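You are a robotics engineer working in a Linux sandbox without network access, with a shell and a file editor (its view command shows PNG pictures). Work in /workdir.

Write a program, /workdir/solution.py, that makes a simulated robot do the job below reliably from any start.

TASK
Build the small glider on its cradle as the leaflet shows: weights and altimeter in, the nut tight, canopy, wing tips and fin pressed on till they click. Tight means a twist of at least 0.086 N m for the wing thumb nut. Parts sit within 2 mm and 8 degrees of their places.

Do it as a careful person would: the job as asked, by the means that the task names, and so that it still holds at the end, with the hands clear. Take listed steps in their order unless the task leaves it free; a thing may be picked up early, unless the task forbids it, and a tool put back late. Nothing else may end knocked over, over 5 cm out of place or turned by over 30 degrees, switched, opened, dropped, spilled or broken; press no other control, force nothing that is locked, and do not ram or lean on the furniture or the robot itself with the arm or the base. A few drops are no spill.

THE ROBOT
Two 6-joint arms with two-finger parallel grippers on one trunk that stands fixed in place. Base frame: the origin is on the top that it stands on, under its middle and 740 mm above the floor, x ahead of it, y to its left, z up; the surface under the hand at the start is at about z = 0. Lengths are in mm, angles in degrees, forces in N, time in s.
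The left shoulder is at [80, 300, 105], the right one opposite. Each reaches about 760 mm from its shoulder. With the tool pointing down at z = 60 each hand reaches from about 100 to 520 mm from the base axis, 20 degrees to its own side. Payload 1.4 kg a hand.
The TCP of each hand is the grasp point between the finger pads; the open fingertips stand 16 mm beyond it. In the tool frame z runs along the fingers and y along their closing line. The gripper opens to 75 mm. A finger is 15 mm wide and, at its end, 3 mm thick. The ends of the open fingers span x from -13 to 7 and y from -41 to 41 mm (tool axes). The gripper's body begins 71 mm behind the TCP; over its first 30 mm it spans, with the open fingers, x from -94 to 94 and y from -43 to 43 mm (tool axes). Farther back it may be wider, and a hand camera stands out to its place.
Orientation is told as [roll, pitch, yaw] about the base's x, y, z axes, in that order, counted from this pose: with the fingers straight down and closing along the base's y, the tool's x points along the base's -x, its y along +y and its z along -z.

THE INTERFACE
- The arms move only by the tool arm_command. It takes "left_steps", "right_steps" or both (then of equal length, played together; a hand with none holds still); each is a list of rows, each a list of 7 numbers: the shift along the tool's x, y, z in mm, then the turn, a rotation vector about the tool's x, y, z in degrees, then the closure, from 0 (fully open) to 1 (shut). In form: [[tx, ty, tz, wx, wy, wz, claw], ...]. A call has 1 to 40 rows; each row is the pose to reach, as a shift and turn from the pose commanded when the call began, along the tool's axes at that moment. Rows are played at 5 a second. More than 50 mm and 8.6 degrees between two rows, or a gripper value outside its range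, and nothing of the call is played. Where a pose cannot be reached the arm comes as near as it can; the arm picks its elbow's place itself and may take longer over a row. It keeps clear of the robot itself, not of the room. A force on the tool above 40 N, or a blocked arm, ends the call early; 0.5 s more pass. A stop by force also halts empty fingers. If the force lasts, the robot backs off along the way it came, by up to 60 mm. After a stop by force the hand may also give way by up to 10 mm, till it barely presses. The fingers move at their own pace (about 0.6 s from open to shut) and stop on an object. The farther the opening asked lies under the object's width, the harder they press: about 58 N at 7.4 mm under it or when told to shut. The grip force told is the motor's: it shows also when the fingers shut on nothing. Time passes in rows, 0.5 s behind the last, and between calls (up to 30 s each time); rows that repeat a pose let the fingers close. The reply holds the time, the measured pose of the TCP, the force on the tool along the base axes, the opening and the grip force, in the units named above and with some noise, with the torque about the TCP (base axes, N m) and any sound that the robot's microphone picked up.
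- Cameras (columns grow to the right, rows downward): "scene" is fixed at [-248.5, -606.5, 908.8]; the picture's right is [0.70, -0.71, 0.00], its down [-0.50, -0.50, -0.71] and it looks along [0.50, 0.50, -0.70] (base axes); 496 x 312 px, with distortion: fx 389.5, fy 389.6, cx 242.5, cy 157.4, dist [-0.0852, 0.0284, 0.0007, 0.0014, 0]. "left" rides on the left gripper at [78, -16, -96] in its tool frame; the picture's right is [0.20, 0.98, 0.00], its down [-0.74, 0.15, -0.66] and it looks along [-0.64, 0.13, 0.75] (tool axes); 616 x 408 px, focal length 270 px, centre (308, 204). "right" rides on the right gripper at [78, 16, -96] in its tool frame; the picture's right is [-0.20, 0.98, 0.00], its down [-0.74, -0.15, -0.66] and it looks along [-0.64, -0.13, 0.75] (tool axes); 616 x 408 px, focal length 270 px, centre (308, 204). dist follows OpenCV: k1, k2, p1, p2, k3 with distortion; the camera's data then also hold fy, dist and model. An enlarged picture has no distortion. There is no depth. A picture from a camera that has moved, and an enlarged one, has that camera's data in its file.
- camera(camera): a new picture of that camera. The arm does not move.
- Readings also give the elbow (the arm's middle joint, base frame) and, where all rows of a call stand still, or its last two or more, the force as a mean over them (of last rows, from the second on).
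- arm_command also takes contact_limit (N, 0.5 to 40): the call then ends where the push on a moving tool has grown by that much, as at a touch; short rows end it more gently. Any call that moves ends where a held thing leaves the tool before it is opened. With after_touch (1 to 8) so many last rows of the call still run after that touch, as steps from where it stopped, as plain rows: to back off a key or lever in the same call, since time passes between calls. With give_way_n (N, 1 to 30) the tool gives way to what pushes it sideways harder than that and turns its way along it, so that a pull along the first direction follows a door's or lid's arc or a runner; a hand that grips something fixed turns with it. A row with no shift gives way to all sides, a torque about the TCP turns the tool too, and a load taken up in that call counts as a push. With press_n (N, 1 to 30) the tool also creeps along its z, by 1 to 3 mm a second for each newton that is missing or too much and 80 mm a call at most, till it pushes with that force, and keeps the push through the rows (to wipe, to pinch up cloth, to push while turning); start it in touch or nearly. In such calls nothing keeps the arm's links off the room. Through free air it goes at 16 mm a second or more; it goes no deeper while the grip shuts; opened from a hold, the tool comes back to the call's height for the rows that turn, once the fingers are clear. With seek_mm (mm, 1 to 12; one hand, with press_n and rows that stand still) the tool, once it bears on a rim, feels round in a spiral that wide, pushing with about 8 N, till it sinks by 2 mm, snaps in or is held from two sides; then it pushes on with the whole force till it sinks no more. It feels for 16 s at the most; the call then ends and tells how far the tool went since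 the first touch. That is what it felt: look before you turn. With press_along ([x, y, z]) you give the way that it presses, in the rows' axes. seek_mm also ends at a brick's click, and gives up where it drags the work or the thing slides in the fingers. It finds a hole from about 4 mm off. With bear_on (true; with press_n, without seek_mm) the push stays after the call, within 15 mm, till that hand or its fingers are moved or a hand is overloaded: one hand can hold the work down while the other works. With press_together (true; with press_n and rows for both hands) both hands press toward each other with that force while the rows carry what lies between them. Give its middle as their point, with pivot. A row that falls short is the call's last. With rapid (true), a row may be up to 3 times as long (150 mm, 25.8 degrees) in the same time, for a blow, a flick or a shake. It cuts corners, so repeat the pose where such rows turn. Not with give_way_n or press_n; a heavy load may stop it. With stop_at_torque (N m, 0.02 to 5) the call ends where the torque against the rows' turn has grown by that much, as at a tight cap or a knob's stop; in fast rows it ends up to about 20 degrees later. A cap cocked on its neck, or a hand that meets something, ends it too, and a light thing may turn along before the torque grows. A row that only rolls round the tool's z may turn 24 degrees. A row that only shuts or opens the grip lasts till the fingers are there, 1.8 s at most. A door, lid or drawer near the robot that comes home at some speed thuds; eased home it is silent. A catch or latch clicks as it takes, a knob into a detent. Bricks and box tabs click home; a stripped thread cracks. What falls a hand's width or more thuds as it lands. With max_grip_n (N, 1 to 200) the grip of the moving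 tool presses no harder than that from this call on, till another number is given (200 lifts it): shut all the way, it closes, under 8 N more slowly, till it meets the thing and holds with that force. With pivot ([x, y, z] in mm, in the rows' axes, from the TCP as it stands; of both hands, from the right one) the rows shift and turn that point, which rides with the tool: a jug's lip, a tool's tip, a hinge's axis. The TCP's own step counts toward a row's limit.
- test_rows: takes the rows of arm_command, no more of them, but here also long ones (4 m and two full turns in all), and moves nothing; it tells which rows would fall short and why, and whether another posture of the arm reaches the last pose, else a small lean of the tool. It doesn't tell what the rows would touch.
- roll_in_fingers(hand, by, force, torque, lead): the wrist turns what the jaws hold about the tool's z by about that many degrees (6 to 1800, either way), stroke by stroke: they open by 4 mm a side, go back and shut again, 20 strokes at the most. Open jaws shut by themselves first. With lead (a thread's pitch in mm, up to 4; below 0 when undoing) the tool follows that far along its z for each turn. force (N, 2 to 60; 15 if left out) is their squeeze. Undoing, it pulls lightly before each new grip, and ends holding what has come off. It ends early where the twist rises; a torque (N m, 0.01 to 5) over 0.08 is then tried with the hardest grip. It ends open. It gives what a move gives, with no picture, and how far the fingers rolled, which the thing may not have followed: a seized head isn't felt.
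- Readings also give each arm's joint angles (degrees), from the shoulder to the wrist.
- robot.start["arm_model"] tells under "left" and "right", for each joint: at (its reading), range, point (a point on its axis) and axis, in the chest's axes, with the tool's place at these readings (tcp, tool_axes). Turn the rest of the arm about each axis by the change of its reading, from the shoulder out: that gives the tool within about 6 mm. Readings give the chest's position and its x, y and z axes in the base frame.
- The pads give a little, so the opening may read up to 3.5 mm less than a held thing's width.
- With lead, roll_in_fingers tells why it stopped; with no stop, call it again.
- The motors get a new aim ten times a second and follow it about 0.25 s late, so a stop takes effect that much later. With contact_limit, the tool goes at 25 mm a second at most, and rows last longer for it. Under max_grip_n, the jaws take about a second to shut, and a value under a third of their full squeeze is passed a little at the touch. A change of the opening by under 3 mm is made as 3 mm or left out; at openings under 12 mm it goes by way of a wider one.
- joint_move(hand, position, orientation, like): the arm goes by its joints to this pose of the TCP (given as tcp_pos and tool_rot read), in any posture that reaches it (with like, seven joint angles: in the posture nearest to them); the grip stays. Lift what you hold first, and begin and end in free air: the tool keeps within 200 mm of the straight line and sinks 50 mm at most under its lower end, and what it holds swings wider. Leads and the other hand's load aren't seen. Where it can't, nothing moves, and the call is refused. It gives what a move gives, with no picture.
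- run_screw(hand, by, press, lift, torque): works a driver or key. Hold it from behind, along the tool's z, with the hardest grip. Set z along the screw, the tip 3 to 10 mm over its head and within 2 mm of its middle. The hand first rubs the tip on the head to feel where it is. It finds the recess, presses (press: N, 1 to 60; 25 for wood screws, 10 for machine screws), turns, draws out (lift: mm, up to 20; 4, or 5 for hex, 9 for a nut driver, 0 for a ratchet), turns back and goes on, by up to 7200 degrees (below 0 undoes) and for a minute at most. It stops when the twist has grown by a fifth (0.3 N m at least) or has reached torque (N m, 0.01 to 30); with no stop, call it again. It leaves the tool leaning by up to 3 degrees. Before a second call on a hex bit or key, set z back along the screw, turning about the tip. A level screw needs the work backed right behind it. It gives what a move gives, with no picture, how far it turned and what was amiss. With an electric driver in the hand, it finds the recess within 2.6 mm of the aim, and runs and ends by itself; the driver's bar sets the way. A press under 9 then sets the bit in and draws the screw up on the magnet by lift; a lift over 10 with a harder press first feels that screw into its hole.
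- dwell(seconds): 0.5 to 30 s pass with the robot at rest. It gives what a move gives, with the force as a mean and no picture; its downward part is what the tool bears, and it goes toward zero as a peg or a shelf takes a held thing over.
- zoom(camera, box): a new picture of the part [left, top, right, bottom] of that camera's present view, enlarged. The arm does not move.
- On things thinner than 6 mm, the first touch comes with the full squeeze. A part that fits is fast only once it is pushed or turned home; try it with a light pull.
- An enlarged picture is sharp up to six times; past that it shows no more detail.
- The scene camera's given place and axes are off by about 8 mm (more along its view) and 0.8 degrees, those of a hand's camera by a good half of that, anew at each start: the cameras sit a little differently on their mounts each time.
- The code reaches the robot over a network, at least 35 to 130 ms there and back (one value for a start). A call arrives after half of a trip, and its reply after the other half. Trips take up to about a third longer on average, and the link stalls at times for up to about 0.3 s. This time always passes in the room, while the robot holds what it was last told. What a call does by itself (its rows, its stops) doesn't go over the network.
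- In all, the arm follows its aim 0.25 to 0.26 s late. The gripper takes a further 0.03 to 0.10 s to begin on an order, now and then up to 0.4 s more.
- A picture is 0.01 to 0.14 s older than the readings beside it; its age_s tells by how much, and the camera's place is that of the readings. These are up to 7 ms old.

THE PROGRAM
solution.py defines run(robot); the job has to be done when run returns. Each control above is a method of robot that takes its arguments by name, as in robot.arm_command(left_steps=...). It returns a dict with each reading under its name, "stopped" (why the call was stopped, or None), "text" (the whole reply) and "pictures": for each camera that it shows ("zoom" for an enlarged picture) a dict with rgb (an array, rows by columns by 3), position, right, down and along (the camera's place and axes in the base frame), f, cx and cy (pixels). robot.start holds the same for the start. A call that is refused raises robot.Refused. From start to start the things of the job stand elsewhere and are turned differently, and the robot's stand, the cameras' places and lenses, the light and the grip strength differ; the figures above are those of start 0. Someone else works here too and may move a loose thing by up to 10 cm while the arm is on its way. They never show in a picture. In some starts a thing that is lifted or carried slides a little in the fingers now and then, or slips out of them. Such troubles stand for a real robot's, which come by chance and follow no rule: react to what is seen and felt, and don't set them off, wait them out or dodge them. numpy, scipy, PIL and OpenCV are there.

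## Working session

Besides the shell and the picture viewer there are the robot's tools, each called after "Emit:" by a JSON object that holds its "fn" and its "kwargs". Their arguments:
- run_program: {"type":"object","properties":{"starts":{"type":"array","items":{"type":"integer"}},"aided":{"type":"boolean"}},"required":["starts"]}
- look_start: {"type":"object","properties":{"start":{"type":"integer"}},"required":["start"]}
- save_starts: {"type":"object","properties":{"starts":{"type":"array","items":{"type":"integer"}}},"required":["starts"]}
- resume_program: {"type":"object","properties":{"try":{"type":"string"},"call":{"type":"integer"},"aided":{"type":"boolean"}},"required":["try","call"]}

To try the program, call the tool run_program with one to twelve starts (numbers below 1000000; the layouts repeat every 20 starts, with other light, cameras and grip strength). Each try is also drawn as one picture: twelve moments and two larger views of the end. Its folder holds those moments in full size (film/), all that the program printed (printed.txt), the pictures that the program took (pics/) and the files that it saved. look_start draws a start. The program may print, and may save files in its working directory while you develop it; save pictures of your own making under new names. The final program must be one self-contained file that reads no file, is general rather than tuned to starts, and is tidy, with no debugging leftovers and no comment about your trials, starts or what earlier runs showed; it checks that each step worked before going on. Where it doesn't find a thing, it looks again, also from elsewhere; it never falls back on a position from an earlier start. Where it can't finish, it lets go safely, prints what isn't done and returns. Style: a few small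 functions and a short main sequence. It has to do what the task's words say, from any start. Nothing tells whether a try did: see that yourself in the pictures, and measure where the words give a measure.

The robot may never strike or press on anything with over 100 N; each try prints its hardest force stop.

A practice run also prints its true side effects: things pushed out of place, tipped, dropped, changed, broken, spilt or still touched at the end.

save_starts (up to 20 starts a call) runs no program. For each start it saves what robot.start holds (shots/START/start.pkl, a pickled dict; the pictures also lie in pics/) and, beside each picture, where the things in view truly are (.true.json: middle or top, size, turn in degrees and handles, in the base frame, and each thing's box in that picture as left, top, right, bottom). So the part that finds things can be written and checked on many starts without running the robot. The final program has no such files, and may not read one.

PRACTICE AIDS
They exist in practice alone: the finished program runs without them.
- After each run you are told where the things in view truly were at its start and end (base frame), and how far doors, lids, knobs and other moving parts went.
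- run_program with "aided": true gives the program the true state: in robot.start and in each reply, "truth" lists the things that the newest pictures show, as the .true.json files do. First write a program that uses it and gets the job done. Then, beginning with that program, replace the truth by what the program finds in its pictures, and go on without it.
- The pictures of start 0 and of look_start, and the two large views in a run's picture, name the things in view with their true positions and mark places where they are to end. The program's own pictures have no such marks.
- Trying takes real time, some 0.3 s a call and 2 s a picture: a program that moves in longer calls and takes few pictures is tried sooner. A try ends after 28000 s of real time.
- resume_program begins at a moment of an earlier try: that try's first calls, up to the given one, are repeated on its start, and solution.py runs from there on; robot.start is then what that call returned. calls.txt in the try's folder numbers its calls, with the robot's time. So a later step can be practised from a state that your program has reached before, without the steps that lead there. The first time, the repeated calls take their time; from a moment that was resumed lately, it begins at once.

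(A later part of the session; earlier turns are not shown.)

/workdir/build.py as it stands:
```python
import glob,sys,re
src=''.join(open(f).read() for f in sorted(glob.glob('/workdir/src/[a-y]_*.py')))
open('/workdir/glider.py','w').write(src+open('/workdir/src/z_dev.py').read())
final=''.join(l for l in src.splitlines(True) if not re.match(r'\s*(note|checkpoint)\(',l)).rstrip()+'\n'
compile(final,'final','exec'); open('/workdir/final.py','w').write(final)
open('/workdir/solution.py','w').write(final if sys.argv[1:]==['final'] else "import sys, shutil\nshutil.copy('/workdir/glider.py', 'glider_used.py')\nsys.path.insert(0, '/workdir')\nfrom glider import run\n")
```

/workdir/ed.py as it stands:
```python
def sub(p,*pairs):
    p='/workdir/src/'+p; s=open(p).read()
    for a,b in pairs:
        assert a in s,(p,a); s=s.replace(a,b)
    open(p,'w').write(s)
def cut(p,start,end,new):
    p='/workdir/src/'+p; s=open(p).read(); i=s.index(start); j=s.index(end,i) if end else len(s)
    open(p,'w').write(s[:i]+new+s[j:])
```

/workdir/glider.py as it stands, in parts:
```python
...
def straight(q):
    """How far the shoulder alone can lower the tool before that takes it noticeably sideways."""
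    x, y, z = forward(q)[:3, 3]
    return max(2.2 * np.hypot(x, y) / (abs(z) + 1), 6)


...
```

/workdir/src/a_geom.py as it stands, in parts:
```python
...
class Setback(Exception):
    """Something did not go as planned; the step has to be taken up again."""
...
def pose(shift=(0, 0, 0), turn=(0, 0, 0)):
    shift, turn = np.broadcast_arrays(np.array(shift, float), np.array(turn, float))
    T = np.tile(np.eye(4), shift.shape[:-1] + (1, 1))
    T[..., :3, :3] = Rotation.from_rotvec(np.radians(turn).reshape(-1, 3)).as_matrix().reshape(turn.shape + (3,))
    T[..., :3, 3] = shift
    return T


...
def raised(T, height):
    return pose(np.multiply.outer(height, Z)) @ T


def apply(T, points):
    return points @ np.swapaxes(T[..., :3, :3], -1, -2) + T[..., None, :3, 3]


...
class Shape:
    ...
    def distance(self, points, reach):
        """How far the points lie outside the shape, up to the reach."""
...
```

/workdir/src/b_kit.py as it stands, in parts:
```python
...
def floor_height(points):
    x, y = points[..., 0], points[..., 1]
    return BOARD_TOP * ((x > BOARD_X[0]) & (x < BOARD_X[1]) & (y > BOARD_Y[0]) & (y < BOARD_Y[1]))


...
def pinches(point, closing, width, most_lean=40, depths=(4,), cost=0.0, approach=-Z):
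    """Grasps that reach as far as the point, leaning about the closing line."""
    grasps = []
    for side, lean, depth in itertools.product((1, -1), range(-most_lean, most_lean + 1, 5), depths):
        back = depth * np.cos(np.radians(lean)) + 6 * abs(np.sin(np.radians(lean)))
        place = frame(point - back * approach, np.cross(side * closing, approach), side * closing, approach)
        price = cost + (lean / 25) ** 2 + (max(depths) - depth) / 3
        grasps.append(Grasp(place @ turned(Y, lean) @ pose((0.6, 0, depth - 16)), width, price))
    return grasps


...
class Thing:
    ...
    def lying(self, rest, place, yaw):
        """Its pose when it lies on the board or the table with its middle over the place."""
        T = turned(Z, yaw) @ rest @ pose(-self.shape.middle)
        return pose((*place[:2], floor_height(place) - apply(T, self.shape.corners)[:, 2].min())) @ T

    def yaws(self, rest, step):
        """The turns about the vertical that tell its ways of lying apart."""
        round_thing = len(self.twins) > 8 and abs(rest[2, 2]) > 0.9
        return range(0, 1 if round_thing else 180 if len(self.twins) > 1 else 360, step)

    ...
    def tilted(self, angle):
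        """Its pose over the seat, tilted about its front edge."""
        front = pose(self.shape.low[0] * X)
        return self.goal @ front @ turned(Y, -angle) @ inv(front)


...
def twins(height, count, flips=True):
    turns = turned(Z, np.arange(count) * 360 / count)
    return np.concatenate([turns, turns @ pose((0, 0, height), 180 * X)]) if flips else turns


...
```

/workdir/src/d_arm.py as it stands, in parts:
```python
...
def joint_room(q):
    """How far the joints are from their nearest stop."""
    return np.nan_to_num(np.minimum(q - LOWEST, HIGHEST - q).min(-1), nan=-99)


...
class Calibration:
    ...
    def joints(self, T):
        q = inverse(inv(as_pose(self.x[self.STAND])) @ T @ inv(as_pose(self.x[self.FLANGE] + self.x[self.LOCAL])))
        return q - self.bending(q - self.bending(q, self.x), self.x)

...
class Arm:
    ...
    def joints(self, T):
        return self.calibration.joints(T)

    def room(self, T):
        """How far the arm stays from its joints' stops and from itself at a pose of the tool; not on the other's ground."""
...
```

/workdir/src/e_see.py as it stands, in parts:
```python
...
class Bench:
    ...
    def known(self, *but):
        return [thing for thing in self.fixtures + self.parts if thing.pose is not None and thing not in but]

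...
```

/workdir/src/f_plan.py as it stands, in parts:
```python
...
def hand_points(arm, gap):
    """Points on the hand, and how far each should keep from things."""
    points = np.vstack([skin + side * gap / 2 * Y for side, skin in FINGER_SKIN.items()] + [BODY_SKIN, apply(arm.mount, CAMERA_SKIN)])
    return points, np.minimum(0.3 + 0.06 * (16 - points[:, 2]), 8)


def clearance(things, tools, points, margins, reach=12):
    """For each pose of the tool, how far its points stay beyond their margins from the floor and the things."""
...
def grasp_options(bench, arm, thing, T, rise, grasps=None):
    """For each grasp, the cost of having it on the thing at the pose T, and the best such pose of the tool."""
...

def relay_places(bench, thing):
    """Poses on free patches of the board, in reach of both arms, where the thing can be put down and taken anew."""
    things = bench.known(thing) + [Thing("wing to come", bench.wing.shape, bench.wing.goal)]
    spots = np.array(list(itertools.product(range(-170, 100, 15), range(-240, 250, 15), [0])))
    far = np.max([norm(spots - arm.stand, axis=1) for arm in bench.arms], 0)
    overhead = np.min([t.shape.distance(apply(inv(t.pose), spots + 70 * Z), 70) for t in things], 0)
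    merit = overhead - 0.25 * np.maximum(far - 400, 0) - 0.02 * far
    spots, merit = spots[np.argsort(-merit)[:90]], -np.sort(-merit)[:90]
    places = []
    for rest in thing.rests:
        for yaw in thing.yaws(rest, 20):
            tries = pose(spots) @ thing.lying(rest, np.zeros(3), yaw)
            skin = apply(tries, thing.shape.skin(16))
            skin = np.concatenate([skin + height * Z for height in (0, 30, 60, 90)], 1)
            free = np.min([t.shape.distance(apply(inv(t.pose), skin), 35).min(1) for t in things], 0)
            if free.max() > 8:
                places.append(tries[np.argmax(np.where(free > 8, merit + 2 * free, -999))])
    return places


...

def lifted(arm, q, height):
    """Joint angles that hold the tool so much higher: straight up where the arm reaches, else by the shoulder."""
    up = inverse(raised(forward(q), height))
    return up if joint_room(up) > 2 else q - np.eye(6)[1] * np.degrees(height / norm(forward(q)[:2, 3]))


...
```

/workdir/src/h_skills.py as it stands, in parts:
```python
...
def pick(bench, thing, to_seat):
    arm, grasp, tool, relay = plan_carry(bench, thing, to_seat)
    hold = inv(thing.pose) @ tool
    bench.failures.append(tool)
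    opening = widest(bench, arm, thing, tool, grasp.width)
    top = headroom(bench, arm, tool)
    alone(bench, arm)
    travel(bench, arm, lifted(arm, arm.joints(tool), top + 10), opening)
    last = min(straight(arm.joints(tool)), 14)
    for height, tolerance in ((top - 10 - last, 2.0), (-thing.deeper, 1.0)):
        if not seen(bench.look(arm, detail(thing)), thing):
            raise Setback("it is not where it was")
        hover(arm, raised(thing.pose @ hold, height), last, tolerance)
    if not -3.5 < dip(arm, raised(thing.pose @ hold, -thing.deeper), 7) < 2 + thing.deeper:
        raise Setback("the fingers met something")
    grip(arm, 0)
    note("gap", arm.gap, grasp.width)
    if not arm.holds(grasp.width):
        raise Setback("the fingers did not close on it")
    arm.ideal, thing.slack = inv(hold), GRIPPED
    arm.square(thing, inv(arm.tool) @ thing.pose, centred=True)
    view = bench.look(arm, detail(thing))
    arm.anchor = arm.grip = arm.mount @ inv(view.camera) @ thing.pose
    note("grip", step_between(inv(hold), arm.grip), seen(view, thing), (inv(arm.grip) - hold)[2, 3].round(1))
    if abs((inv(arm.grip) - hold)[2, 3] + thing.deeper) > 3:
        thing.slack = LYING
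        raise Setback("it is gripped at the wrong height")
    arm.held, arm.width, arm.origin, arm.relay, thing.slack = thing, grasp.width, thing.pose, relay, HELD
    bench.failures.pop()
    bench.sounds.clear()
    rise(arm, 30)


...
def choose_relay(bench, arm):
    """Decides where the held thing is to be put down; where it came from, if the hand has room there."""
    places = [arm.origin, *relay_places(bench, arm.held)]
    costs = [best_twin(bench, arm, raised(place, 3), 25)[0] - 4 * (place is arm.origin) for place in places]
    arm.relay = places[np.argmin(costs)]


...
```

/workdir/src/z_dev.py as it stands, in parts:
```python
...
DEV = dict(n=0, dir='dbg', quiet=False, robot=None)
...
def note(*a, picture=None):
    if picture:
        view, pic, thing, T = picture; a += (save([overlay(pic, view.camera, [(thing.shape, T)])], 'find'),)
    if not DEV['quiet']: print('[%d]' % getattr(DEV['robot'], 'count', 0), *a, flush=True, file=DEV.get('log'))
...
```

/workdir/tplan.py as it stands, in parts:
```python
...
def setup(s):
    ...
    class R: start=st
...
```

```bash
cd /workdir && python build.py && cat > t.py <<'E'
from tplan import *
DEV['quiet']=True
for s in (5,):
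    b,F=setup(s)
    for p in b.parts[:9]: p.pose=p.goal
    t=b.parts[9]
    print('stands',[a.stand for a in b.arms])
    for arm in b.arms:
        for name,T,rise in (('home',t.pose,30),('seat',raised(t.goal,3.5),25)):
            out=[]
            for g in t.grasps:
                tool=T@g.tool
                q=arm.joints(tool); r=min(joint_room(q),joint_room(arm.joints(raised(tool,rise))))
                fr=min(clearance(b.known(t),raised(tool,h)[None],*hand_points(arm,53),5)[0] for h in (0,22,45))
                if r>-3: out.append('%s lean%d r%.0f room%.0f f%.0f'%('+' if tool[1,0]>0 else '-',round(np.degrees(np.arcsin(tool[1,2]))),r,arm.room(tool),fr))
            print(arm.side,name,'; '.join(out))
E
python t.py
```

```text
stands [array([-352.9,  300.1,  104.9]), array([-352.9, -299.9,  104.9])]
left home + lean-45 r17 room23 f5; + lean-40 r18 room24 f5; + lean-35 r18 room25 f5; + lean-30 r18 room25 f5; + lean-25 r18 room24 f5; + lean-20 r18 room24 f5; + lean-15 r17 room23 f5; + lean-10 r16 room22 f5; + lean-5 r15 room21 f5; + lean0 r13 room20 f5; + lean5 r11 room18 f5; + lean10 r9 room16 f5; + lean15 r7 room13 f5; + lean20 r4 room10 f5; + lean25 r1 room7 f5; + lean30 r-2 room4 f5; - lean30 r0 room7 f5; - lean25 r4 room10 f5; - lean20 r7 room13 f5; - lean15 r10 room16 f5; - lean10 r12 room18 f5; - lean5 r14 room20 f5; - lean0 r16 room22 f5; - lean-5 r17 room23 f5; - lean-10 r18 room24 f5; - lean-15 r19 room25 f5; - lean-20 r20 room26 f5; - lean-25 r20 room26 f5; - lean-30 r20 room26 f5; - lean-35 r20 room26 f5; - lean-40 r19 room25 f3; - lean-45 r19 room24 f0
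left seat - lean-45 r3 room7 f-45
right home 
right seat + lean45 r3 room7 f3
```

View /workdir/shots/5/pics/000_scene.png

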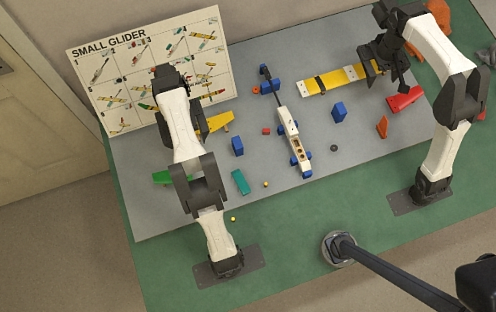

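```bash
cd /workdir && cat > t.py <<'E'
from tplan import *
DEV['quiet']=True
b,F=setup(5)
for p in b.parts[:9]: p.pose=p.goal
t=b.parts[9]; L,R=b.arms
own=np.array([g.cost for g in t.grasps])
seating = np.min([grasp_options(b,R,t,raised(t.tilted(tilt), t.drop), 25)[0] + tilt / 4 for tilt in t.tilts], 0)
first=grasp_options(b,L,t,t.pose,30)[0]
print('seat',[(i,round(c,1),round(own[i],1)) for i,c in enumerate(seating) if c<99])
G=[g for g,c in zip(t.grasps,seating) if c<99]; sc=(seating+own)[seating<99]
things=b.known(t); res=[]; t0=time.time(); n=0
for x in range(-185,100,20):
  for y in range(-240,250,20):
    for yaw in range(0,360,20):
        T=t.lying(t.rests[0],np.array([x,y,0.]),yaw)
        if R.room(T@np.array([g.tool for g in G])).max()<3: continue
        skin=apply(T,t.shape.skin(16)); skin=np.concatenate([skin+h*Z for h in (0,30,60,90)])
        free=min(o.shape.distance(apply(inv(o.pose),skin),35).min() for o in things)
        if free<8: continue
        n+=1
        c=(grasp_options(b,R,t,T,30,G)[0]+sc).min()
        if c<99:
            l=(grasp_options(b,L,t,T,30)[0]+own+first).min()
            if l<99: res.append((round(c+l,1),round(c,1),x,y,yaw,round(free)))
print(n,time.time()-t0); print(sorted(res)[:40],len(res))
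E
python t.py
```

```text
seat [(15, np.float64(4.2), np.float64(1.4)), (16, np.float64(3.6), np.float64(2.0)), (17, np.float64(3.3), np.float64(2.6)), (18, np.float64(2.7), np.float64(3.2))]
19 6.6731462478637695
[(np.float64(14.0), np.float64(9.0), 55, -60, 0, 10), (np.float64(20.0), np.float64(9.4), 75, -40, 20, 11), (np.float64(20.9), np.float64(8.8), 75, -60, 0, 10), (np.float64(21.6), np.float64(18.0), -165, -160, 20, 8), (np.float64(22.2), np.float64(9.4), 75, -40, 0, 10), (np.float64(24.1), np.float64(9.8), 75, -20, 0, 10), (np.float64(31.0), np.float64(18.8), 75, 0, 0, 10)] 7
```

```bash
cd /workdir && sed -i 's/for h in (0,30,60,90)/for h in range(9,100,15)/; s/range(-185,100,20)/range(-185,100,15)/; s/range(-240,250,20)/range(-240,250,15)/' t.py && python t.py
```

```text
seat [(15, np.float64(4.2), np.float64(1.4)), (16, np.float64(3.6), np.float64(2.0)), (17, np.float64(3.3), np.float64(2.6)), (18, np.float64(2.7), np.float64(3.2))]
233 13.215342998504639
[(np.float64(11.9), np.float64(8.6), -185, -105, 20, 9), (np.float64(11.9), np.float64(8.6), -185, 75, 260, 9), (np.float64(11.9), np.float64(8.6), -185, 90, 260, 9), (np.float64(11.9), np.float64(8.6), -185, 105, 260, 9), (np.float64(11.9), np.float64(8.6), -185, 120, 260, 9), (np.float64(11.9), np.float64(8.6), -185, 135, 260, 9), (np.float64(11.9), np.float64(8.6), -185, 150, 260, 9), (np.float64(11.9), np.float64(8.6), -170, -60, 260, 9), (np.float64(11.9), np.float64(8.6), -170, 75, 260, 9), (np.float64(11.9), np.float64(8.6), -170, 90, 260, 9), (np.float64(11.9), np.float64(8.6), -170, 105, 260, 9), (np.float64(11.9), np.float64(8.6), -170, 120, 260, 9), (np.float64(11.9), np.float64(8.6), -170, 135, 260, 9), (np.float64(11.9), np.float64(8.6), -170, 150, 260, 9), (np.float64(12.0), np.float64(8.6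), -185, -120, 20, 9), (np.float64(12.0), np.float64(8.6), -185, -120, 220, 9), (np.float64(12.0), np.float64(8.6), -185, -120, 240, 8), (np.float64(12.0), np.float64(8.8), -185, 165, 280, 9), (np.float64(12.1), np.float64(8.6), -185, -150, 220, 9), (np.float64(12.1), np.float64(8.6), -185, -150, 240, 9), (np.float64(12.1), np.float64(8.6), -185, -135, 220, 9), (np.float64(12.1), np.float64(8.6), -185, -135, 240, 9), (np.float64(12.1), np.float64(8.6), -185, -135, 260, 9), (np.float64(12.1), np.float64(8.6), -170, -135, 220, 9), (np.float64(12.1), np.float64(8.7), -185, -150, 200, 9), (np.float64(12.1), np.float64(8.7), -170, -150, 200, 9), (np.float64(12.1), np.float64(8.8), -185, 150, 280, 9), (np.float64(12.1), np.float64(8.9), -185, 120, 280, 9), (np.float64(12.1), np.float64(8.9), -185, 135, 280, 9), (np.float64(12.2), np.float64(8.6), -170, -150, 220, 9), (np.float64(12.2), np.float64(9.0), -185, 90, 280, 9), (np.float64(12.2), np.float64(9.0), -185, 105, 280, 9), (np.float64(12.3), np.float64(9.0), -185, 75, 280, 9), (np.float64(12.3), np.float64(9.1), -185, 60, 280, 9), (np.float64(12.4), np.float64(9.1), -170, 165, 260, 9), (np.float64(12.5), np.float64(8.6), -170, -150, 240, 9), (np.float64(12.5), np.float64(9.3), -170, 165, 280, 9), (np.float64(12.6), np.float64(9.3), -170, 150, 280, 9), (np.float64(12.6), np.float64(9.4), -185, 165, 260, 9), (np.float64(12.6), np.float64(9.4), -170, 135, 280, 9)] 74
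```

```bash
cd /workdir && cat > e.py <<'E'
from ed import *
cut('f_plan.py','def relay_places','def lifted','''def relay_places(bench, thing, count):
    """Poses on free patches of the board, so many for each way of lying, where the thing can be put down and taken anew."""
    things = bench.known(thing) + [Thing("wing to come", bench.wing.shape, bench.wing.goal)]
    spots = np.array(list(itertools.product(range(-170, 100, 15), range(-240, 250, 15), [0])))
    far = np.max([norm(spots - arm.stand, axis=1) for arm in bench.arms], 0)
    overhead = np.min([t.shape.distance(apply(inv(t.pose), spots + 70 * Z), 70) for t in things], 0)
    merit = overhead - 0.25 * np.maximum(far - 400, 0) - 0.02 * far
    spots, merit = spots[np.argsort(-merit)[:120]], -np.sort(-merit)[:120]
    places = []
    for rest in thing.rests:
        for yaw in thing.yaws(rest, 20):
            tries = pose(spots) @ thing.lying(rest, np.zeros(3), yaw)
            skin = apply(tries, thing.shape.skin(16))
            skin = np.concatenate([skin + height * Z for height in range(9, 100, 15)], 1)
            free = np.min([t.shape.distance(apply(inv(t.pose), skin), 35).min(1) for t in things], 0)
            for _ in range(count):
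                k = np.argmax(np.where(free > 8, merit + 2 * free, -999))
                places += [tries[k]] * int(free[k] > 8)
                free[norm(spots - spots[k], axis=1) < 70] = 0
    return places


def plan_carry(bench, thing, to_seat):
    """The arm, the grasp and the tool's pose to take the thing with, and where to put it down (None: on its seat)."""
    def options(T, rise):
        costs, tools = zip(*[grasp_options(bench, arm, thing, T, rise) for arm in bench.arms])
        return np.concatenate(costs), np.concatenate(tools)

    own = np.array([grasp.cost for grasp in thing.grasps] * 2)
    first, tools = options(thing.pose, 30)
    rise = thing.entry - thing.drop + 18
    seating = np.min([options(raised(thing.tilted(tilt), thing.drop), rise)[0] + tilt / 4 for tilt in thing.tilts], 0)
    for count, fair in ((0, 6), (1, 20), (4, 0)):
        places = [None, *relay_places(bench, thing, count)] if count else [None]
        costs = np.array([seating] + [options(T, 30)[0] for T in places[1:]])
        to_go = np.r_[0, np.full(len(places) - 1, np.inf)]
        for _ in range(3):
            onward = (to_go[:, None] + costs).min(0) + own
            to_go = np.minimum(to_go, (costs + onward).min(1) + 4)
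        total = to_go[:, None] + costs + own + first
        total[0] += 0 if to_seat else np.inf
        if total.min() < fair:
            break
    place, k = np.unravel_index(total.argmin(), total.shape)
    if np.isinf(total[place, k]):
        raise Setback("there is no way to grasp it")
    note("plan", thing.name, total.min().round(1), first[k].round(1), own[k].round(1), costs[place, k].round(1), seating.min().round(1), place)
    return bench.arms[k // len(thing.grasps)], thing.grasps[k % len(thing.grasps)], tools[k], places[place]


''')
sub('h_skills.py',('*relay_places(bench, arm.held)]','*relay_places(bench, arm.held, 2)]'))
sub('h_skills.py',('''    last = min(straight(arm.joints(tool)), 14)
    for height, tolerance in ((top - 10 - last, 2.0), (-thing.deeper, 1.0)):''','''    last = min(straight(arm.joints(tool)), 14)
    deeper = min(thing.deeper, abs(thing.pose[2, 3] - floor_height(thing.middle)) + 1)
    for height, tolerance in ((top - 10 - last, 2.0), (-deeper, 1.0)):'''),
('raised(thing.pose @ hold, -thing.deeper), 7) < 2 + thing.deeper','raised(thing.pose @ hold, -deeper), 7) < 2 + deeper'),
('[2, 3] + thing.deeper) > 3','[2, 3] + deeper) > 3'))
E
python e.py && python build.py && python tplan.py 5 6 17 && cat > t.py <<'E'
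from tplan import *
DEV['quiet']=True
b,F=setup(6)
for t in b.parts[:2]:
  print(t.name,t.middle,t.pose[:3,2], [a.stand for a in b.arms])
  for arm in b.arms:
    c,tools=grasp_options(b,arm,t,t.pose,30)
    own=np.array([g.cost for g in t.grasps])
    for i in np.argsort(c+own)[:6]:
        print(arm.side,i,round(c[i],1),round(own[i],1),t.grasps[i].width,tools[i][:3,2],tools[i][:3,1],arm.room(tools[i]).round(1),arm.joints(tools[i]).round())
E
python t.py
```

```text
5 [413.   0.] fron:l0 rear: alti:l10 cano:l5>(-140,105,40)l10 wing:r20 wash:l15 nut:l40 gree:l5 red :r5 tail:l0>(-170,90,-100)r35 fin:r45 13s
6 [363. -50.] fron:l52 rear: alti:l25 cano:l10 wing:r10 wash:r10 nut:r10 gree:l5 red :r0 tail:r40 fin:r0>(-140,105,-19)r30 40s
17 [413.   0.] fron:l0 rear:l5 alti:l10 cano:l20>(-140,105,80)r10 wing:r20 wash:l15 nut:FAIL gree:l0 red :r0 tail:l0>(-170,90,-100)r35 fin:r45 22s
front weight [-220.   268.     5.9] [1. 0. 0.] [array([-303.2,  350.1,  105. ]), array([-303.2, -249.9,  105. ])]
left 73 4.9 13.8 12 [ 0.    0.5  -0.87] [0.   0.87 0.5 ] 11.8 [-55.   2. 135.  68.  74. -59.]
left 147 4.9 13.8 12 [ 0.    0.5  -0.87] [-0.    0.87  0.5 ] 11.8 [-55.   2. 135.  68.  74. -59.]
left 71 6.4 12.4 12 [ 0.09  0.5  -0.86] [0.   0.87 0.5 ] 9.4 [-59.  -0. 136.  68.  71. -62.]
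left 145 6.4 12.4 12 [ 0.09  0.5  -0.86] [-0.    0.87  0.5 ] 9.4 [-59.  -0. 136.  68.  71. -62.]
left 69 7.8 11.1 12 [ 0.17  0.49 -0.85] [0.   0.87 0.5 ] 7.0 [-64.  -2. 138.  67.  68. -66.]
left 143 7.8 11.1 12 [ 0.17  0.49 -0.85] [-0.    0.87  0.5 ] 7.0 [-64.  -2. 138.  67.  68. -66.]
right 0 inf 13.0 12 [ 0.  0. -1.] [0. 1. 0.] -99.0 [nan nan nan nan nan nan]
right 1 inf 13.8 12 [ 0.  0. -1.] [0. 1. 0.] -99.0 [nan nan nan nan nan nan]
right 2 inf 11.6 12 [-0.09  0.   -1.  ] [0. 1. 0.] -99.0 [nan nan nan nan nan nan]
right 3 inf 12.4 12 [-0.09  0.   -1.  ] [0. 1. 0.] -99.0 [nan nan nan nan nan nan]
right 4 inf 10.2 12 [-0.17  0.   -0.98] [0. 1. 0.] -99.0 [nan nan nan nan nan nan]
right 5 inf 11.1 12 [-0.17  0.   -0.98] [0. 1. 0.] -99.0 [nan nan nan nan nan nan]Traceback (most recent call last):
  File "/workdir/t.py", line 5, in <module>
    print(t.name,t.middle,t.pose[:3,2], [a.stand for a in b.arms])
                 ^^^^^^^^
  File "/workdir/glider.py", line 378, in middle
    return apply(self.pose, self.shape.middle[None])[0]
           ~~~~~^^^^^^^^^^^^^^^^^^^^^^^^^^^^^^^^^^^^
  File "/workdir/glider.py", line 58, in apply
    return points @ np.swapaxes(T[..., :3, :3], -1, -2) + T[..., None, :3, 3]
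                                ~^^^^^^^^^^^^^
TypeError: 'NoneType' object is not subscriptable
```

```bash
cd /workdir && cat > t.py <<'E'
from tplan import *
DEV['quiet']=True
b,F=setup(6)
t=b.parts[0]; print(len(t.grasps))
for arm in b.arms:
    for g in t.grasps[148:]:
        tools=t.pose@t.twins@g.tool
        for T in tools[:24]:
            if T[2,2]<-.5:
                fr=min(clearance(b.known(t),raised(T,h)[None],*hand_points(arm,32),5)[0] for h in (0,22,45))
                print(arm.side,T[:3,2],T[:3,0],'room',arm.room(T).round(1),arm.room(raised(T,30)).round(1),'jr',joint_room(arm.joints(T)).round(),arm.joints(T).round(),'free',fr.round(1))
E
python t.py
```

```text
150
left [ 0.  0. -1.] [0. 1. 0.] room -11.0 -5.6 jr 27.0 [-56. -24. 148.  56.  90.  34.] free -5.9
left [ 0.    0.26 -0.97] [-0.    0.97  0.26] room -4.8 2.5 jr 28.0 [-64.  -7. 141.  60.  83.  25.] free -7.3
left [ 0.    0.5  -0.87] [-0.    0.87  0.5 ] room 6.4 8.7 jr 23.0 [-68.  10. 133.  65.  79.  19.] free -8.4
left [ 0.    0.71 -0.71] [-0.    0.71  0.71] room 13.1 9.4 jr 16.0 [-71.  26. 126.  72.  77.  14.] free -18.1
left [ 0.    0.87 -0.5 ] [-0.    0.5   0.87] room 8.5 3.0 jr 8.0 [-72.  41. 118.  80.  75.   9.] free -49.5
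left [ 0.   -0.87 -0.5 ] [ 0.    0.5  -0.87] room -32.3 -31.3 jr -23.0 [ 32. -12. 159.  75. 137. 141.] free -36.7
left [ 0.   -0.71 -0.71] [ 0.    0.71 -0.71] room -29.6 -25.9 jr 14.0 [ 10. -38. 160.  69. 134. 104.] free -9.3
left [ 0.   -0.5  -0.87] [ 0.    0.87 -0.5 ] room -23.2 -18.8 jr 17.0 [-20. -48. 158.  60. 118.  68.] free -8.5
left [ 0.   -0.26 -0.97] [ 0.    0.97 -0.26] room -13.6 -10.0 jr 21.0 [-43. -39. 154.  56. 101.  46.] free -7.3
left [ 0.  0. -1.] [ 0. -1.  0.] room -32.1 -28.2 jr 3.0 [ -25.  -42.  155.   67.   90. -115.] free -5.9
left [ 0.    0.26 -0.97] [ 0.   -0.97 -0.26] room -24.1 -19.7 jr -19.0 [ -46.  -29.  149.   70.   80. -137.] free -7.3
left [ 0.    0.5  -0.87] [ 0.   -0.87 -0.5 ] room -33.8 -33.8 jr -34.0 [ -58.  -12.  142.   76.   75. -152.] free -8.5
left [ 0.    0.71 -0.71] [ 0.   -0.71 -0.71] room -43.8 -43.8 jr -44.0 [ -65.    5.  135.   82.   73. -162.] free -9.3
left [ 0.    0.87 -0.5 ] [ 0.   -0.5  -0.87] room -51.1 -51.1 jr -51.0 [ -69.   21.  127.   89.   72. -169.] free -42.2
left [ 0.   -0.87 -0.5 ] [-0.   -0.5   0.87] room -12.5 -22.9 jr 18.0 [ 49.  23. 157.  53. 125. -24.] free -49.5
left [ 0.   -0.71 -0.71] [-0.   -0.71  0.71] room -23.4 -31.1 jr 14.0 [ 42.  -3. 161.  56. 122. -38.] free -18.1
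left [ 0.   -0.5  -0.87] [-0.   -0.87  0.5 ] room -31.6 -35.2 jr 13.0 [ 29. -28. 162.  61. 116. -58.] free -8.4
left [ 0.   -0.26 -0.97] [-0.   -0.97  0.26] room -35.1 -34.1 jr 15.0 [  4. -43. 160.  65. 105. -85.] free -7.3
right [ 0.  0. -1.] [0. 1. 0.] room -99.0 -99.0 jr -52.0 [ 80.  53.  53.  75.  90. 170.] free -5.9
right [ 0.    0.26 -0.97] [-0.    0.97  0.26] room -99.0 -99.0 jr -51.0 [ 79.  37.  85.  44.  87. 169.] free -7.3
right [ 0.    0.5  -0.87] [-0.    0.87  0.5 ] room -99.0 -99.0 jr -52.0 [ 78.  29. 106.  15.  84. 170.] free -8.4
right [ 0.    0.71 -0.71] [-0.    0.71  0.71] room -99.0 -99.0 jr -53.0 [ 77.  28. 122. -14.  81. 171.] free -18.1
right [ 0.    0.87 -0.5 ] [-0.    0.5   0.87] room -99.0 -99.0 jr -55.0 [ 76.  35. 132. -46.  78. 173.] free -49.5
right [ 0.   -0.87 -0.5 ] [ 0.    0.5  -0.87] room -99.0 -99.0 jr -99.0 [nan nan nan nan nan nan] free -44.3
right [ 0.   -0.71 -0.71] [ 0.    0.71 -0.71] room -99.0 -99.0 jr -99.0 [nan nan nan nan nan nan] free -9.3
right [ 0.   -0.5  -0.87] [ 0.    0.87 -0.5 ] room -99.0 -99.0 jr -99.0 [nan nan nan nan nan nan] free -8.5
right [ 0.   -0.26 -0.97] [ 0.    0.97 -0.26] room -99.0 -99.0 jr -99.0 [nan nan nan nan nan nan] free -7.3
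right [ 0.  0. -1.] [ 0. -1.  0.] room -99.0 -99.0 jr -99.0 [nan nan nan nan nan nan] free -5.9
right [ 0.    0.26 -0.97] [ 0.   -0.97 -0.26] room -99.0 -99.0 jr 14.0 [81. 61. 36. 68. 88. -9.] free -7.3
right [ 0.    0.5  -0.87] [ 0.   -0.87 -0.5 ] room -99.0 -99.0 jr 55.0 [80. 40. 77. 33. 85. -9.] free -8.5
right [ 0.    0.71 -0.71] [ 0.   -0.71 -0.71] room -99.0 -99.0 jr 66.0 [ 79.  30. 101.   4.  82.  -8.] free -9.3
right [ 0.    0.87 -0.5 ] [ 0.   -0.5  -0.87] room -99.0 -99.0 jr 57.0 [ 78.  27. 118. -25.  79.  -6.] free -37.0
right [ 0.   -0.87 -0.5 ] [-0.   -0.5   0.87] room -99.0 -99.0 jr -99.0 [nan nan nan nan nan nan] free -49.5
right [ 0.   -0.71 -0.71] [-0.   -0.71  0.71] room -99.0 -99.0 jr -99.0 [nan nan nan nan nan nan] free -18.1
right [ 0.   -0.5  -0.87] [-0.   -0.87  0.5 ] room -99.0 -99.0 jr -99.0 [nan nan nan nan nan nan] free -8.4
right [ 0.   -0.26 -0.97] [-0.   -0.97  0.26] room -99.0 -99.0 jr -99.0 [nan nan nan nan nan nan] free -7.3
```

View /workdir/shots/6/pics/000_scene.png

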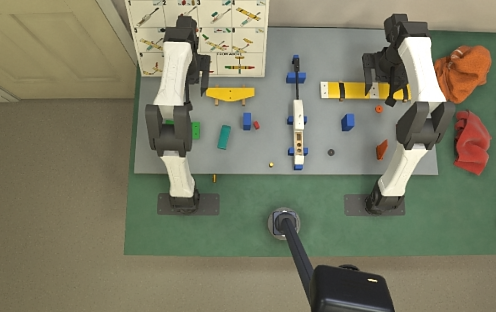

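```bash
cd /workdir && cat > e.py <<'E'
from ed import *
sub('b_kit.py',('price = cost + (lean / 25) ** 2 +','price = cost + (min(abs(lean), 50) / 25) ** 2 +'))
E
python e.py && python build.py && python tplan.py 6 2 14 & cd /workdir; sleep 3; python tplan.py 8 0 1 3 4 7 9 10; wait
```

```text
8 [413.   0.] fron: rear: alti:l10 cano:l20 wing:r20 wash:l15 nut:r10 gree:l5 red :r5 tail:l0>(-170,90,-100)r35 fin:r45 11s
0 [363. -50.] fron:l5 rear:r0 alti:l10 cano:r0 wing:r10 wash:r10 nut:r10 gree:l5 red :r0 tail:r40 fin:r0>(-140,105,-19)r30 9s
1 [ 413. -100.] fron: rear: alti:l35 cano:r20 wing:r10 wash:r10 nut:r10 gree:l10 red :r0 tail:r45 fin:r30 4s
3 [ 413. -100.] fron: rear: alti:r20 cano:l25 wing:r10 wash:r10 nut:l30 gree:l10 red :r0 tail:r45 fin:r30 7s
4 [ 413. -100.] fron: rear: alti:l25 cano:r20 wing:r10 wash:r10 nut:r15 gree:l10 red :r0 tail:r45 fin:r30 3s
7 [363. -50.] fron: rear: alti:l10 cano:l10 wing:r10 wash:r10 nut:r10 gree:l5 red :r0 tail:r40 fin:r0>(-140,105,-19)r30 6s
9 [ 413. -100.] fron: rear: alti:r10 cano:l0>(-140,105,0)r0 wing:r10 wash:r10 nut:r10 gree:l10 red :r0 tail:r45 fin:r30 6s
6 [363. -50.] fron:l30>(-140,105,160L)r30 rear: alti:l25 cano:l10 wing:r10 wash:r10 nut:r10 gree:l5 red :r0 tail:r40 fin:r0>(-140,105,-19)r30 54s
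10 [ 413. -150.] fron:r0 rear:r0 alti:r20 cano:l25 wing:r0 wash:r5 nut: gree:l15 red :r0 tail:r35 fin:r30 5s
2 [ 413. -100.] fron:r30 rear:r0 alti:l15 cano:l0>(-140,105,0)r0 wing:r10 wash:r10 nut:r15 gree:l10 red :r0 tail:r45 fin:r30 16s
14 [ 363. -100.] fron:r0 rear:l30 alti:l10 cano:r0 wing:r5 wash:r5 nut:r5 gree:l5 red :r0 tail:r30 fin:r0>(-140,105,0)r25 16s
```

Emit:
{"fn": "run_program", "kwargs": {"starts": [46,65,42,37]}}

```text
start 46: the program ran to its end; ended at 1311 s after 842 calls; force stops 0; side effects: none; picture: runs/042_start46/film.png
truly, at the start (base frame, mm): altimeter middle [317.0, 83.0, 22.0], turned 116.0 degrees; yellow wing middle [443.0, -315.0, 29.0], turned -90.0 degrees; tailplane middle [423.0, 170.0, 25.0], turned -90.0 degrees; teal canopy middle [278.0, 188.0, 20.0], turned 78.0 degrees; wing thumb nut middle [380.0, -332.0, 16.0], turned 148.0 degrees; green wing tip middle [298.0, 322.0, 38.0], turned -90.0 degrees; red wing tip middle [298.0, -437.0, 38.0], turned -90.0 degrees; orange fin middle [231.0, -320.0, 53.0], turned -90.0 degrees; small glider leaflet middle [589.0, 265.0, 142.0], turned -90.0 degrees; white fuselage middle [363.0, -50.0, 65.0], turned -90.0 degrees; glider rigging board middle [423.0, -20.0, 37.0], turned -90.0 degrees; orange t-shirt middle [522.0, -640.0, 35.0], its own corners (two of the hem, then the upper outer ends) [[441.0, -635.0, 2.0], [517.0, -617.0, 1.0], [538.0, -738.0, 1.0], [461.0, -567.0, 3.0]], the middle of its top edge [614.0, -693.0, 2.0], 17% lying open; red terry cloth middle [277.0, -647.0, 20.0], its own corners [[267.0, -621.0, 3.0], [381.0, -622.0, 3.0], [390.0, -650.0, 3.0], [195.0, -580.0, 3.0]], 26% lying open
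truly, at the end (base frame, mm): yellow wing middle [323.0, -51.0, 80.0], turned -91.0 degrees; black wing washer middle [329.0, -51.0, 84.0], turned 167.0 degrees; tailplane middle [518.0, -50.0, 63.0], turned -90.0 degrees; teal canopy middle [250.0, -50.0, 63.0], turned -90.0 degrees; wing thumb nut middle [329.0, -50.0, 93.0], turned -68.0 degrees; green wing tip middle [325.0, 159.0, 97.0], turned -90.0 degrees; red wing tip middle [321.0, -260.0, 97.0], turned -91.0 degrees; orange fin middle [521.0, -50.0, 98.0], turned -90.0 degrees; white fuselage middle [363.0, -50.0, 65.0], turned -90.0 degrees; red terry cloth middle [277.0, -647.0, 20.0], its own corners [[267.0, -621.0, 3.0], [381.0, -622.0, 3.0], [390.0, -650.0, 3.0], [195.0, -580.0, 3.0]], 26% lying open; small glider leaflet middle [589.0, 265.0, 142.0], turned -90.0 degrees; glider rigging board middle [423.0, -20.0, 37.0], turned -90.0 degrees; orange t-shirt middle [522.0, -640.0, 35.0], its own corners (two of the hem, then the upper outer ends) [[441.0, -635.0, 2.0], [517.0, -617.0, 1.0], [538.0, -738.0, 1.0], [461.0, -567.0, 3.0]], the middle of its top edge [614.0, -693.0, 2.0], 17% lying open
rear weight: the fingers met something
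altimeter: the fingers met something
nut: it is not where it was
nut: it is not where it was
The glider is built.
real 1591 s, cpu 162 s

start 65: the program ran to its end; ended at 848 s after 566 calls; force stops 0; side effects: none; picture: runs/042_start65/film.png
truly, at the start (base frame, mm): brass nose weight middle [240.0, 124.0, 22.0], turned 147.0 degrees; brass nose weight middle [177.0, 246.0, 13.0], turned 19.0 degrees; altimeter middle [396.0, 64.0, 22.0], turned 160.0 degrees; yellow wing middle [493.0, -265.0, 29.0], turned -90.0 degrees; tailplane middle [473.0, 220.0, 25.0], turned -90.0 degrees; teal canopy middle [273.0, 189.0, 20.0], turned 98.0 degrees; wing thumb nut middle [543.0, 43.0, 16.0], turned 171.0 degrees; green wing tip middle [348.0, 372.0, 38.0], turned -90.0 degrees; red wing tip middle [348.0, -387.0, 38.0], turned -90.0 degrees; orange fin middle [281.0, -270.0, 53.0], turned -90.0 degrees; small glider leaflet middle [639.0, 315.0, 142.0], turned -90.0 degrees; glider rigging board middle [473.0, 30.0, 37.0], turned -90.0 degrees; white fuselage middle [413.0, 0.0, 65.0], turned -90.0 degrees; red terry cloth middle [327.0, -597.0, 20.0], its own corners [[317.0, -571.0, 3.0], [431.0, -572.0, 3.0], [440.0, -600.0, 3.0], [245.0, -530.0, 3.0]], 26% lying open; orange t-shirt middle [572.0, -590.0, 35.0], its own corners (two of the hem, then the upper outer ends) [[491.0, -585.0, 2.0], [567.0, -567.0, 1.0], [588.0, -688.0, 1.0], [511.0, -517.0, 3.0]], the middle of its top edge [664.0, -643.0, 2.0], 17% lying open
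truly, at the end (base frame, mm): yellow wing middle [491.0, -240.0, 29.0], turned -91.0 degrees; black wing washer middle [278.0, -110.0, 22.0], turned -90.0 degrees; tailplane middle [473.0, 220.0, 25.0], turned -90.0 degrees; teal canopy middle [301.0, 0.0, 63.0], turned -90.0 degrees; wing thumb nut middle [543.0, 43.0, 16.0], turned 171.0 degrees; green wing tip middle [348.0, 372.0, 38.0], turned -90.0 degrees; red wing tip middle [348.0, -387.0, 38.0], turned -90.0 degrees; orange fin middle [281.0, -270.0, 53.0], turned -90.0 degrees; red terry cloth middle [327.0, -597.0, 20.0], its own corners [[317.0, -571.0, 3.0], [431.0, -572.0, 3.0], [440.0, -600.0, 3.0], [245.0, -530.0, 3.0]], 26% lying open; small glider leaflet middle [639.0, 315.0, 142.0], turned -90.0 degrees; white fuselage middle [414.0, 0.0, 65.0], turned -90.0 degrees; orange t-shirt middle [572.0, -590.0, 35.0], its own corners (two of the hem, then the upper outer ends) [[491.0, -585.0, 2.0], [567.0, -567.0, 1.0], [588.0, -688.0, 1.0], [511.0, -517.0, 3.0]], the middle of its top edge [664.0, -643.0, 2.0], 17% lying open; glider rigging board middle [473.0, 30.0, 37.0], turned -90.0 degrees; grey sock middle [261.0, -770.0, 29.0], its own corners (two of the hem, then the upper outer ends) [[235.0, -806.0, 5.0], [290.0, -754.0, 9.0], [248.0, -735.0, 10.0], [293.0, -729.0, 10.0]], the middle of its top edge [259.0, -809.0, 35.0], 21% lying open
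canopy: it is gripped at the wrong height
canopy: it is not where it was
canopy: it is gripped at the wrong height
wing: stopped in row 5 (right hand): the held thing left the tool; the commanded pose is now the measured one
the wing is not to be found
Not done: wing, washer, nut, green wing tip, red wing tip, tailplane, fin
real 710 s, cpu 50 s

start 42: the program ran to its end; ended at 297 s after 203 calls; force stops 0; side effects: none; picture: runs/042_start42/film.png
truly, at the start (base frame, mm): brass nose weight middle [134.0, -76.0, 13.0], turned 80.0 degrees; brass nose weight middle [189.0, 35.0, 6.0], turned 90.0 degrees; altimeter middle [412.0, 45.0, 22.0], turned 135.0 degrees; yellow wing middle [493.0, -365.0, 29.0], turned -90.0 degrees; black wing washer middle [278.0, -210.0, 22.0], turned -90.0 degrees; tailplane middle [473.0, 120.0, 25.0], turned -90.0 degrees; teal canopy middle [379.0, 121.0, 20.0], turned -50.0 degrees; wing thumb nut middle [561.0, -372.0, 16.0], turned -152.0 degrees; green wing tip middle [348.0, 272.0, 38.0], turned -90.0 degrees; red wing tip middle [348.0, -487.0, 38.0], turned -90.0 degrees; orange fin middle [281.0, -370.0, 53.0], turned -90.0 degrees; white fuselage middle [413.0, -100.0, 65.0], turned -90.0 degrees; small glider leaflet middle [639.0, 215.0, 142.0], turned -90.0 degrees; glider rigging board middle [473.0, -70.0, 37.0], turned -90.0 degrees; red terry cloth middle [327.0, -697.0, 20.0], its own corners [[317.0, -671.0, 3.0], [431.0, -672.0, 3.0], [440.0, -700.0, 3.0], [245.0, -630.0, 3.0]], 26% lying open; orange t-shirt middle [572.0, -690.0, 35.0], its own corners (two of the hem, then the upper outer ends) [[491.0, -685.0, 2.0], [567.0, -667.0, 1.0], [588.0, -788.0, 1.0], [511.0,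 -617.0, 3.0]], the middle of its top edge [664.0, -743.0, 2.0], 17% lying open
truly, at the end (base frame, mm): altimeter middle [412.0, 45.0, 22.0], turned 135.0 degrees; yellow wing middle [493.0, -365.0, 29.0], turned -90.0 degrees; black wing washer middle [278.0, -210.0, 22.0], turned -90.0 degrees; tailplane middle [473.0, 120.0, 25.0], turned -90.0 degrees; teal canopy middle [379.0, 121.0, 20.0], turned -50.0 degrees; wing thumb nut middle [561.0, -372.0, 16.0], turned -152.0 degrees; green wing tip middle [348.0, 272.0, 38.0], turned -90.0 degrees; red wing tip middle [348.0, -487.0, 38.0], turned -90.0 degrees; orange fin middle [280.0, -370.0, 53.0], turned -90.0 degrees; white fuselage middle [412.0, -100.0, 65.0], turned -90.0 degrees; red terry cloth middle [327.0, -697.0, 20.0], its own corners [[317.0, -671.0, 3.0], [431.0, -672.0, 3.0], [440.0, -700.0, 3.0], [245.0, -630.0, 3.0]], 26% lying open; glider rigging board middle [473.0, -70.0, 37.0], turned -90.0 degrees; small glider leaflet middle [639.0, 215.0, 142.0], turned -90.0 degrees
altimeter: it is not where it was
altimeter: there is no room for the hand
altimeter: there is no room for the hand
altimeter: it is not where it was
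altimeter: there is no room for the hand
altimeter: there is no room for the hand
giving up on the altimeter
Not done: altimeter, canopy, wing, washer, nut, green wing tip, red wing tip, tailplane, fin
real 244 s, cpu 34 s

start 37: the program ran to its end; ended at 346 s after 244 calls; force stops 0; side effects: none; picture: runs/042_start37/film.png
truly, at the start (base frame, mm): brass nose weight middle [222.0, 218.0, 22.0], turned 75.0 degrees; brass nose weight middle [285.0, 312.0, 22.0], turned -66.0 degrees; altimeter middle [390.0, 96.0, 22.0], turned 92.0 degrees; yellow wing middle [493.0, -265.0, 29.0], turned -90.0 degrees; black wing washer middle [278.0, -110.0, 22.0], turned -90.0 degrees; tailplane middle [473.0, 220.0, 25.0], turned -90.0 degrees; teal canopy middle [328.0, 180.0, 20.0], turned -9.0 degrees; wing thumb nut middle [381.0, -77.0, 16.0], turned 149.0 degrees; green wing tip middle [348.0, 372.0, 38.0], turned -90.0 degrees; red wing tip middle [348.0, -387.0, 38.0], turned -90.0 degrees; orange fin middle [281.0, -270.0, 53.0], turned -90.0 degrees; small glider leaflet middle [639.0, 315.0, 142.0], turned -90.0 degrees; glider rigging board middle [473.0, 30.0, 37.0], turned -90.0 degrees; white fuselage middle [413.0, 0.0, 65.0], turned -90.0 degrees; red terry cloth middle [327.0, -597.0, 20.0], its own corners [[317.0, -571.0, 3.0], [431.0, -572.0, 3.0], [440.0, -600.0, 3.0], [245.0, -530.0, 3.0]], 26% lying open; orange t-shirt middle [572.0, -590.0, 35.0], its own corners (two of the hem, then the upper outer ends) [[491.0, -585.0, 2.0], [567.0, -567.0, 1.0], [588.0, -688.0, 1.0], [511.0, -517.0, 3.0]], the middle of its top edge [664.0, -643.0, 2.0], 17% lying open
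truly, at the end (base frame, mm): brass nose weight middle [276.0, -1.0, 53.0], turned 164.0 degrees; brass nose weight middle [294.0, -1.0, 53.0], turned 177.0 degrees; altimeter middle [319.0, -1.0, 53.0], turned 89.0 degrees; yellow wing middle [493.0, -265.0, 29.0], turned -90.0 degrees; black wing washer middle [278.0, -110.0, 22.0], turned -90.0 degrees; tailplane middle [473.0, 220.0, 25.0], turned -90.0 degrees; teal canopy middle [327.0, 181.0, 20.0], turned -8.0 degrees; wing thumb nut middle [381.0, -77.0, 16.0], turned 149.0 degrees; green wing tip middle [348.0, 372.0, 38.0], turned -90.0 degrees; red wing tip middle [348.0, -387.0, 38.0], turned -90.0 degrees; orange fin middle [281.0, -270.0, 53.0], turned -90.0 degrees; red terry cloth middle [327.0, -597.0, 20.0], its own corners [[317.0, -571.0, 3.0], [431.0, -572.0, 3.0], [440.0, -600.0, 3.0], [245.0, -530.0, 3.0]], 26% lying open; small glider leaflet middle [639.0, 315.0, 142.0], turned -90.0 degrees; white fuselage middle [413.0, 0.0, 65.0], turned -90.0 degrees; orange t-shirt middle [572.0, -590.0, 35.0], its own corners (two of the hem, then the upper outer ends) [[491.0, -585.0, 2.0], [567.0, -567.0, 1.0], [588.0, -688.0, 1.0], [511.0, -517.0, 3.0]], the middle of its top edge [664.0, -643.0, 2.0], 17% lying open; glider rigging board middle [473.0, 30.0, 37.0], turned -90.0 degrees
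canopy: the hand meets something
canopy: there is no room for the hand
canopy: there is no room for the hand
canopy: there is no room for the hand
canopy: there is no room for the hand
canopy: there is no room for the hand
giving up on the canopy
Not done: canopy, wing, washer, nut, green wing tip, red wing tip, tailplane, fin
real 322 s, cpu 28 s
```

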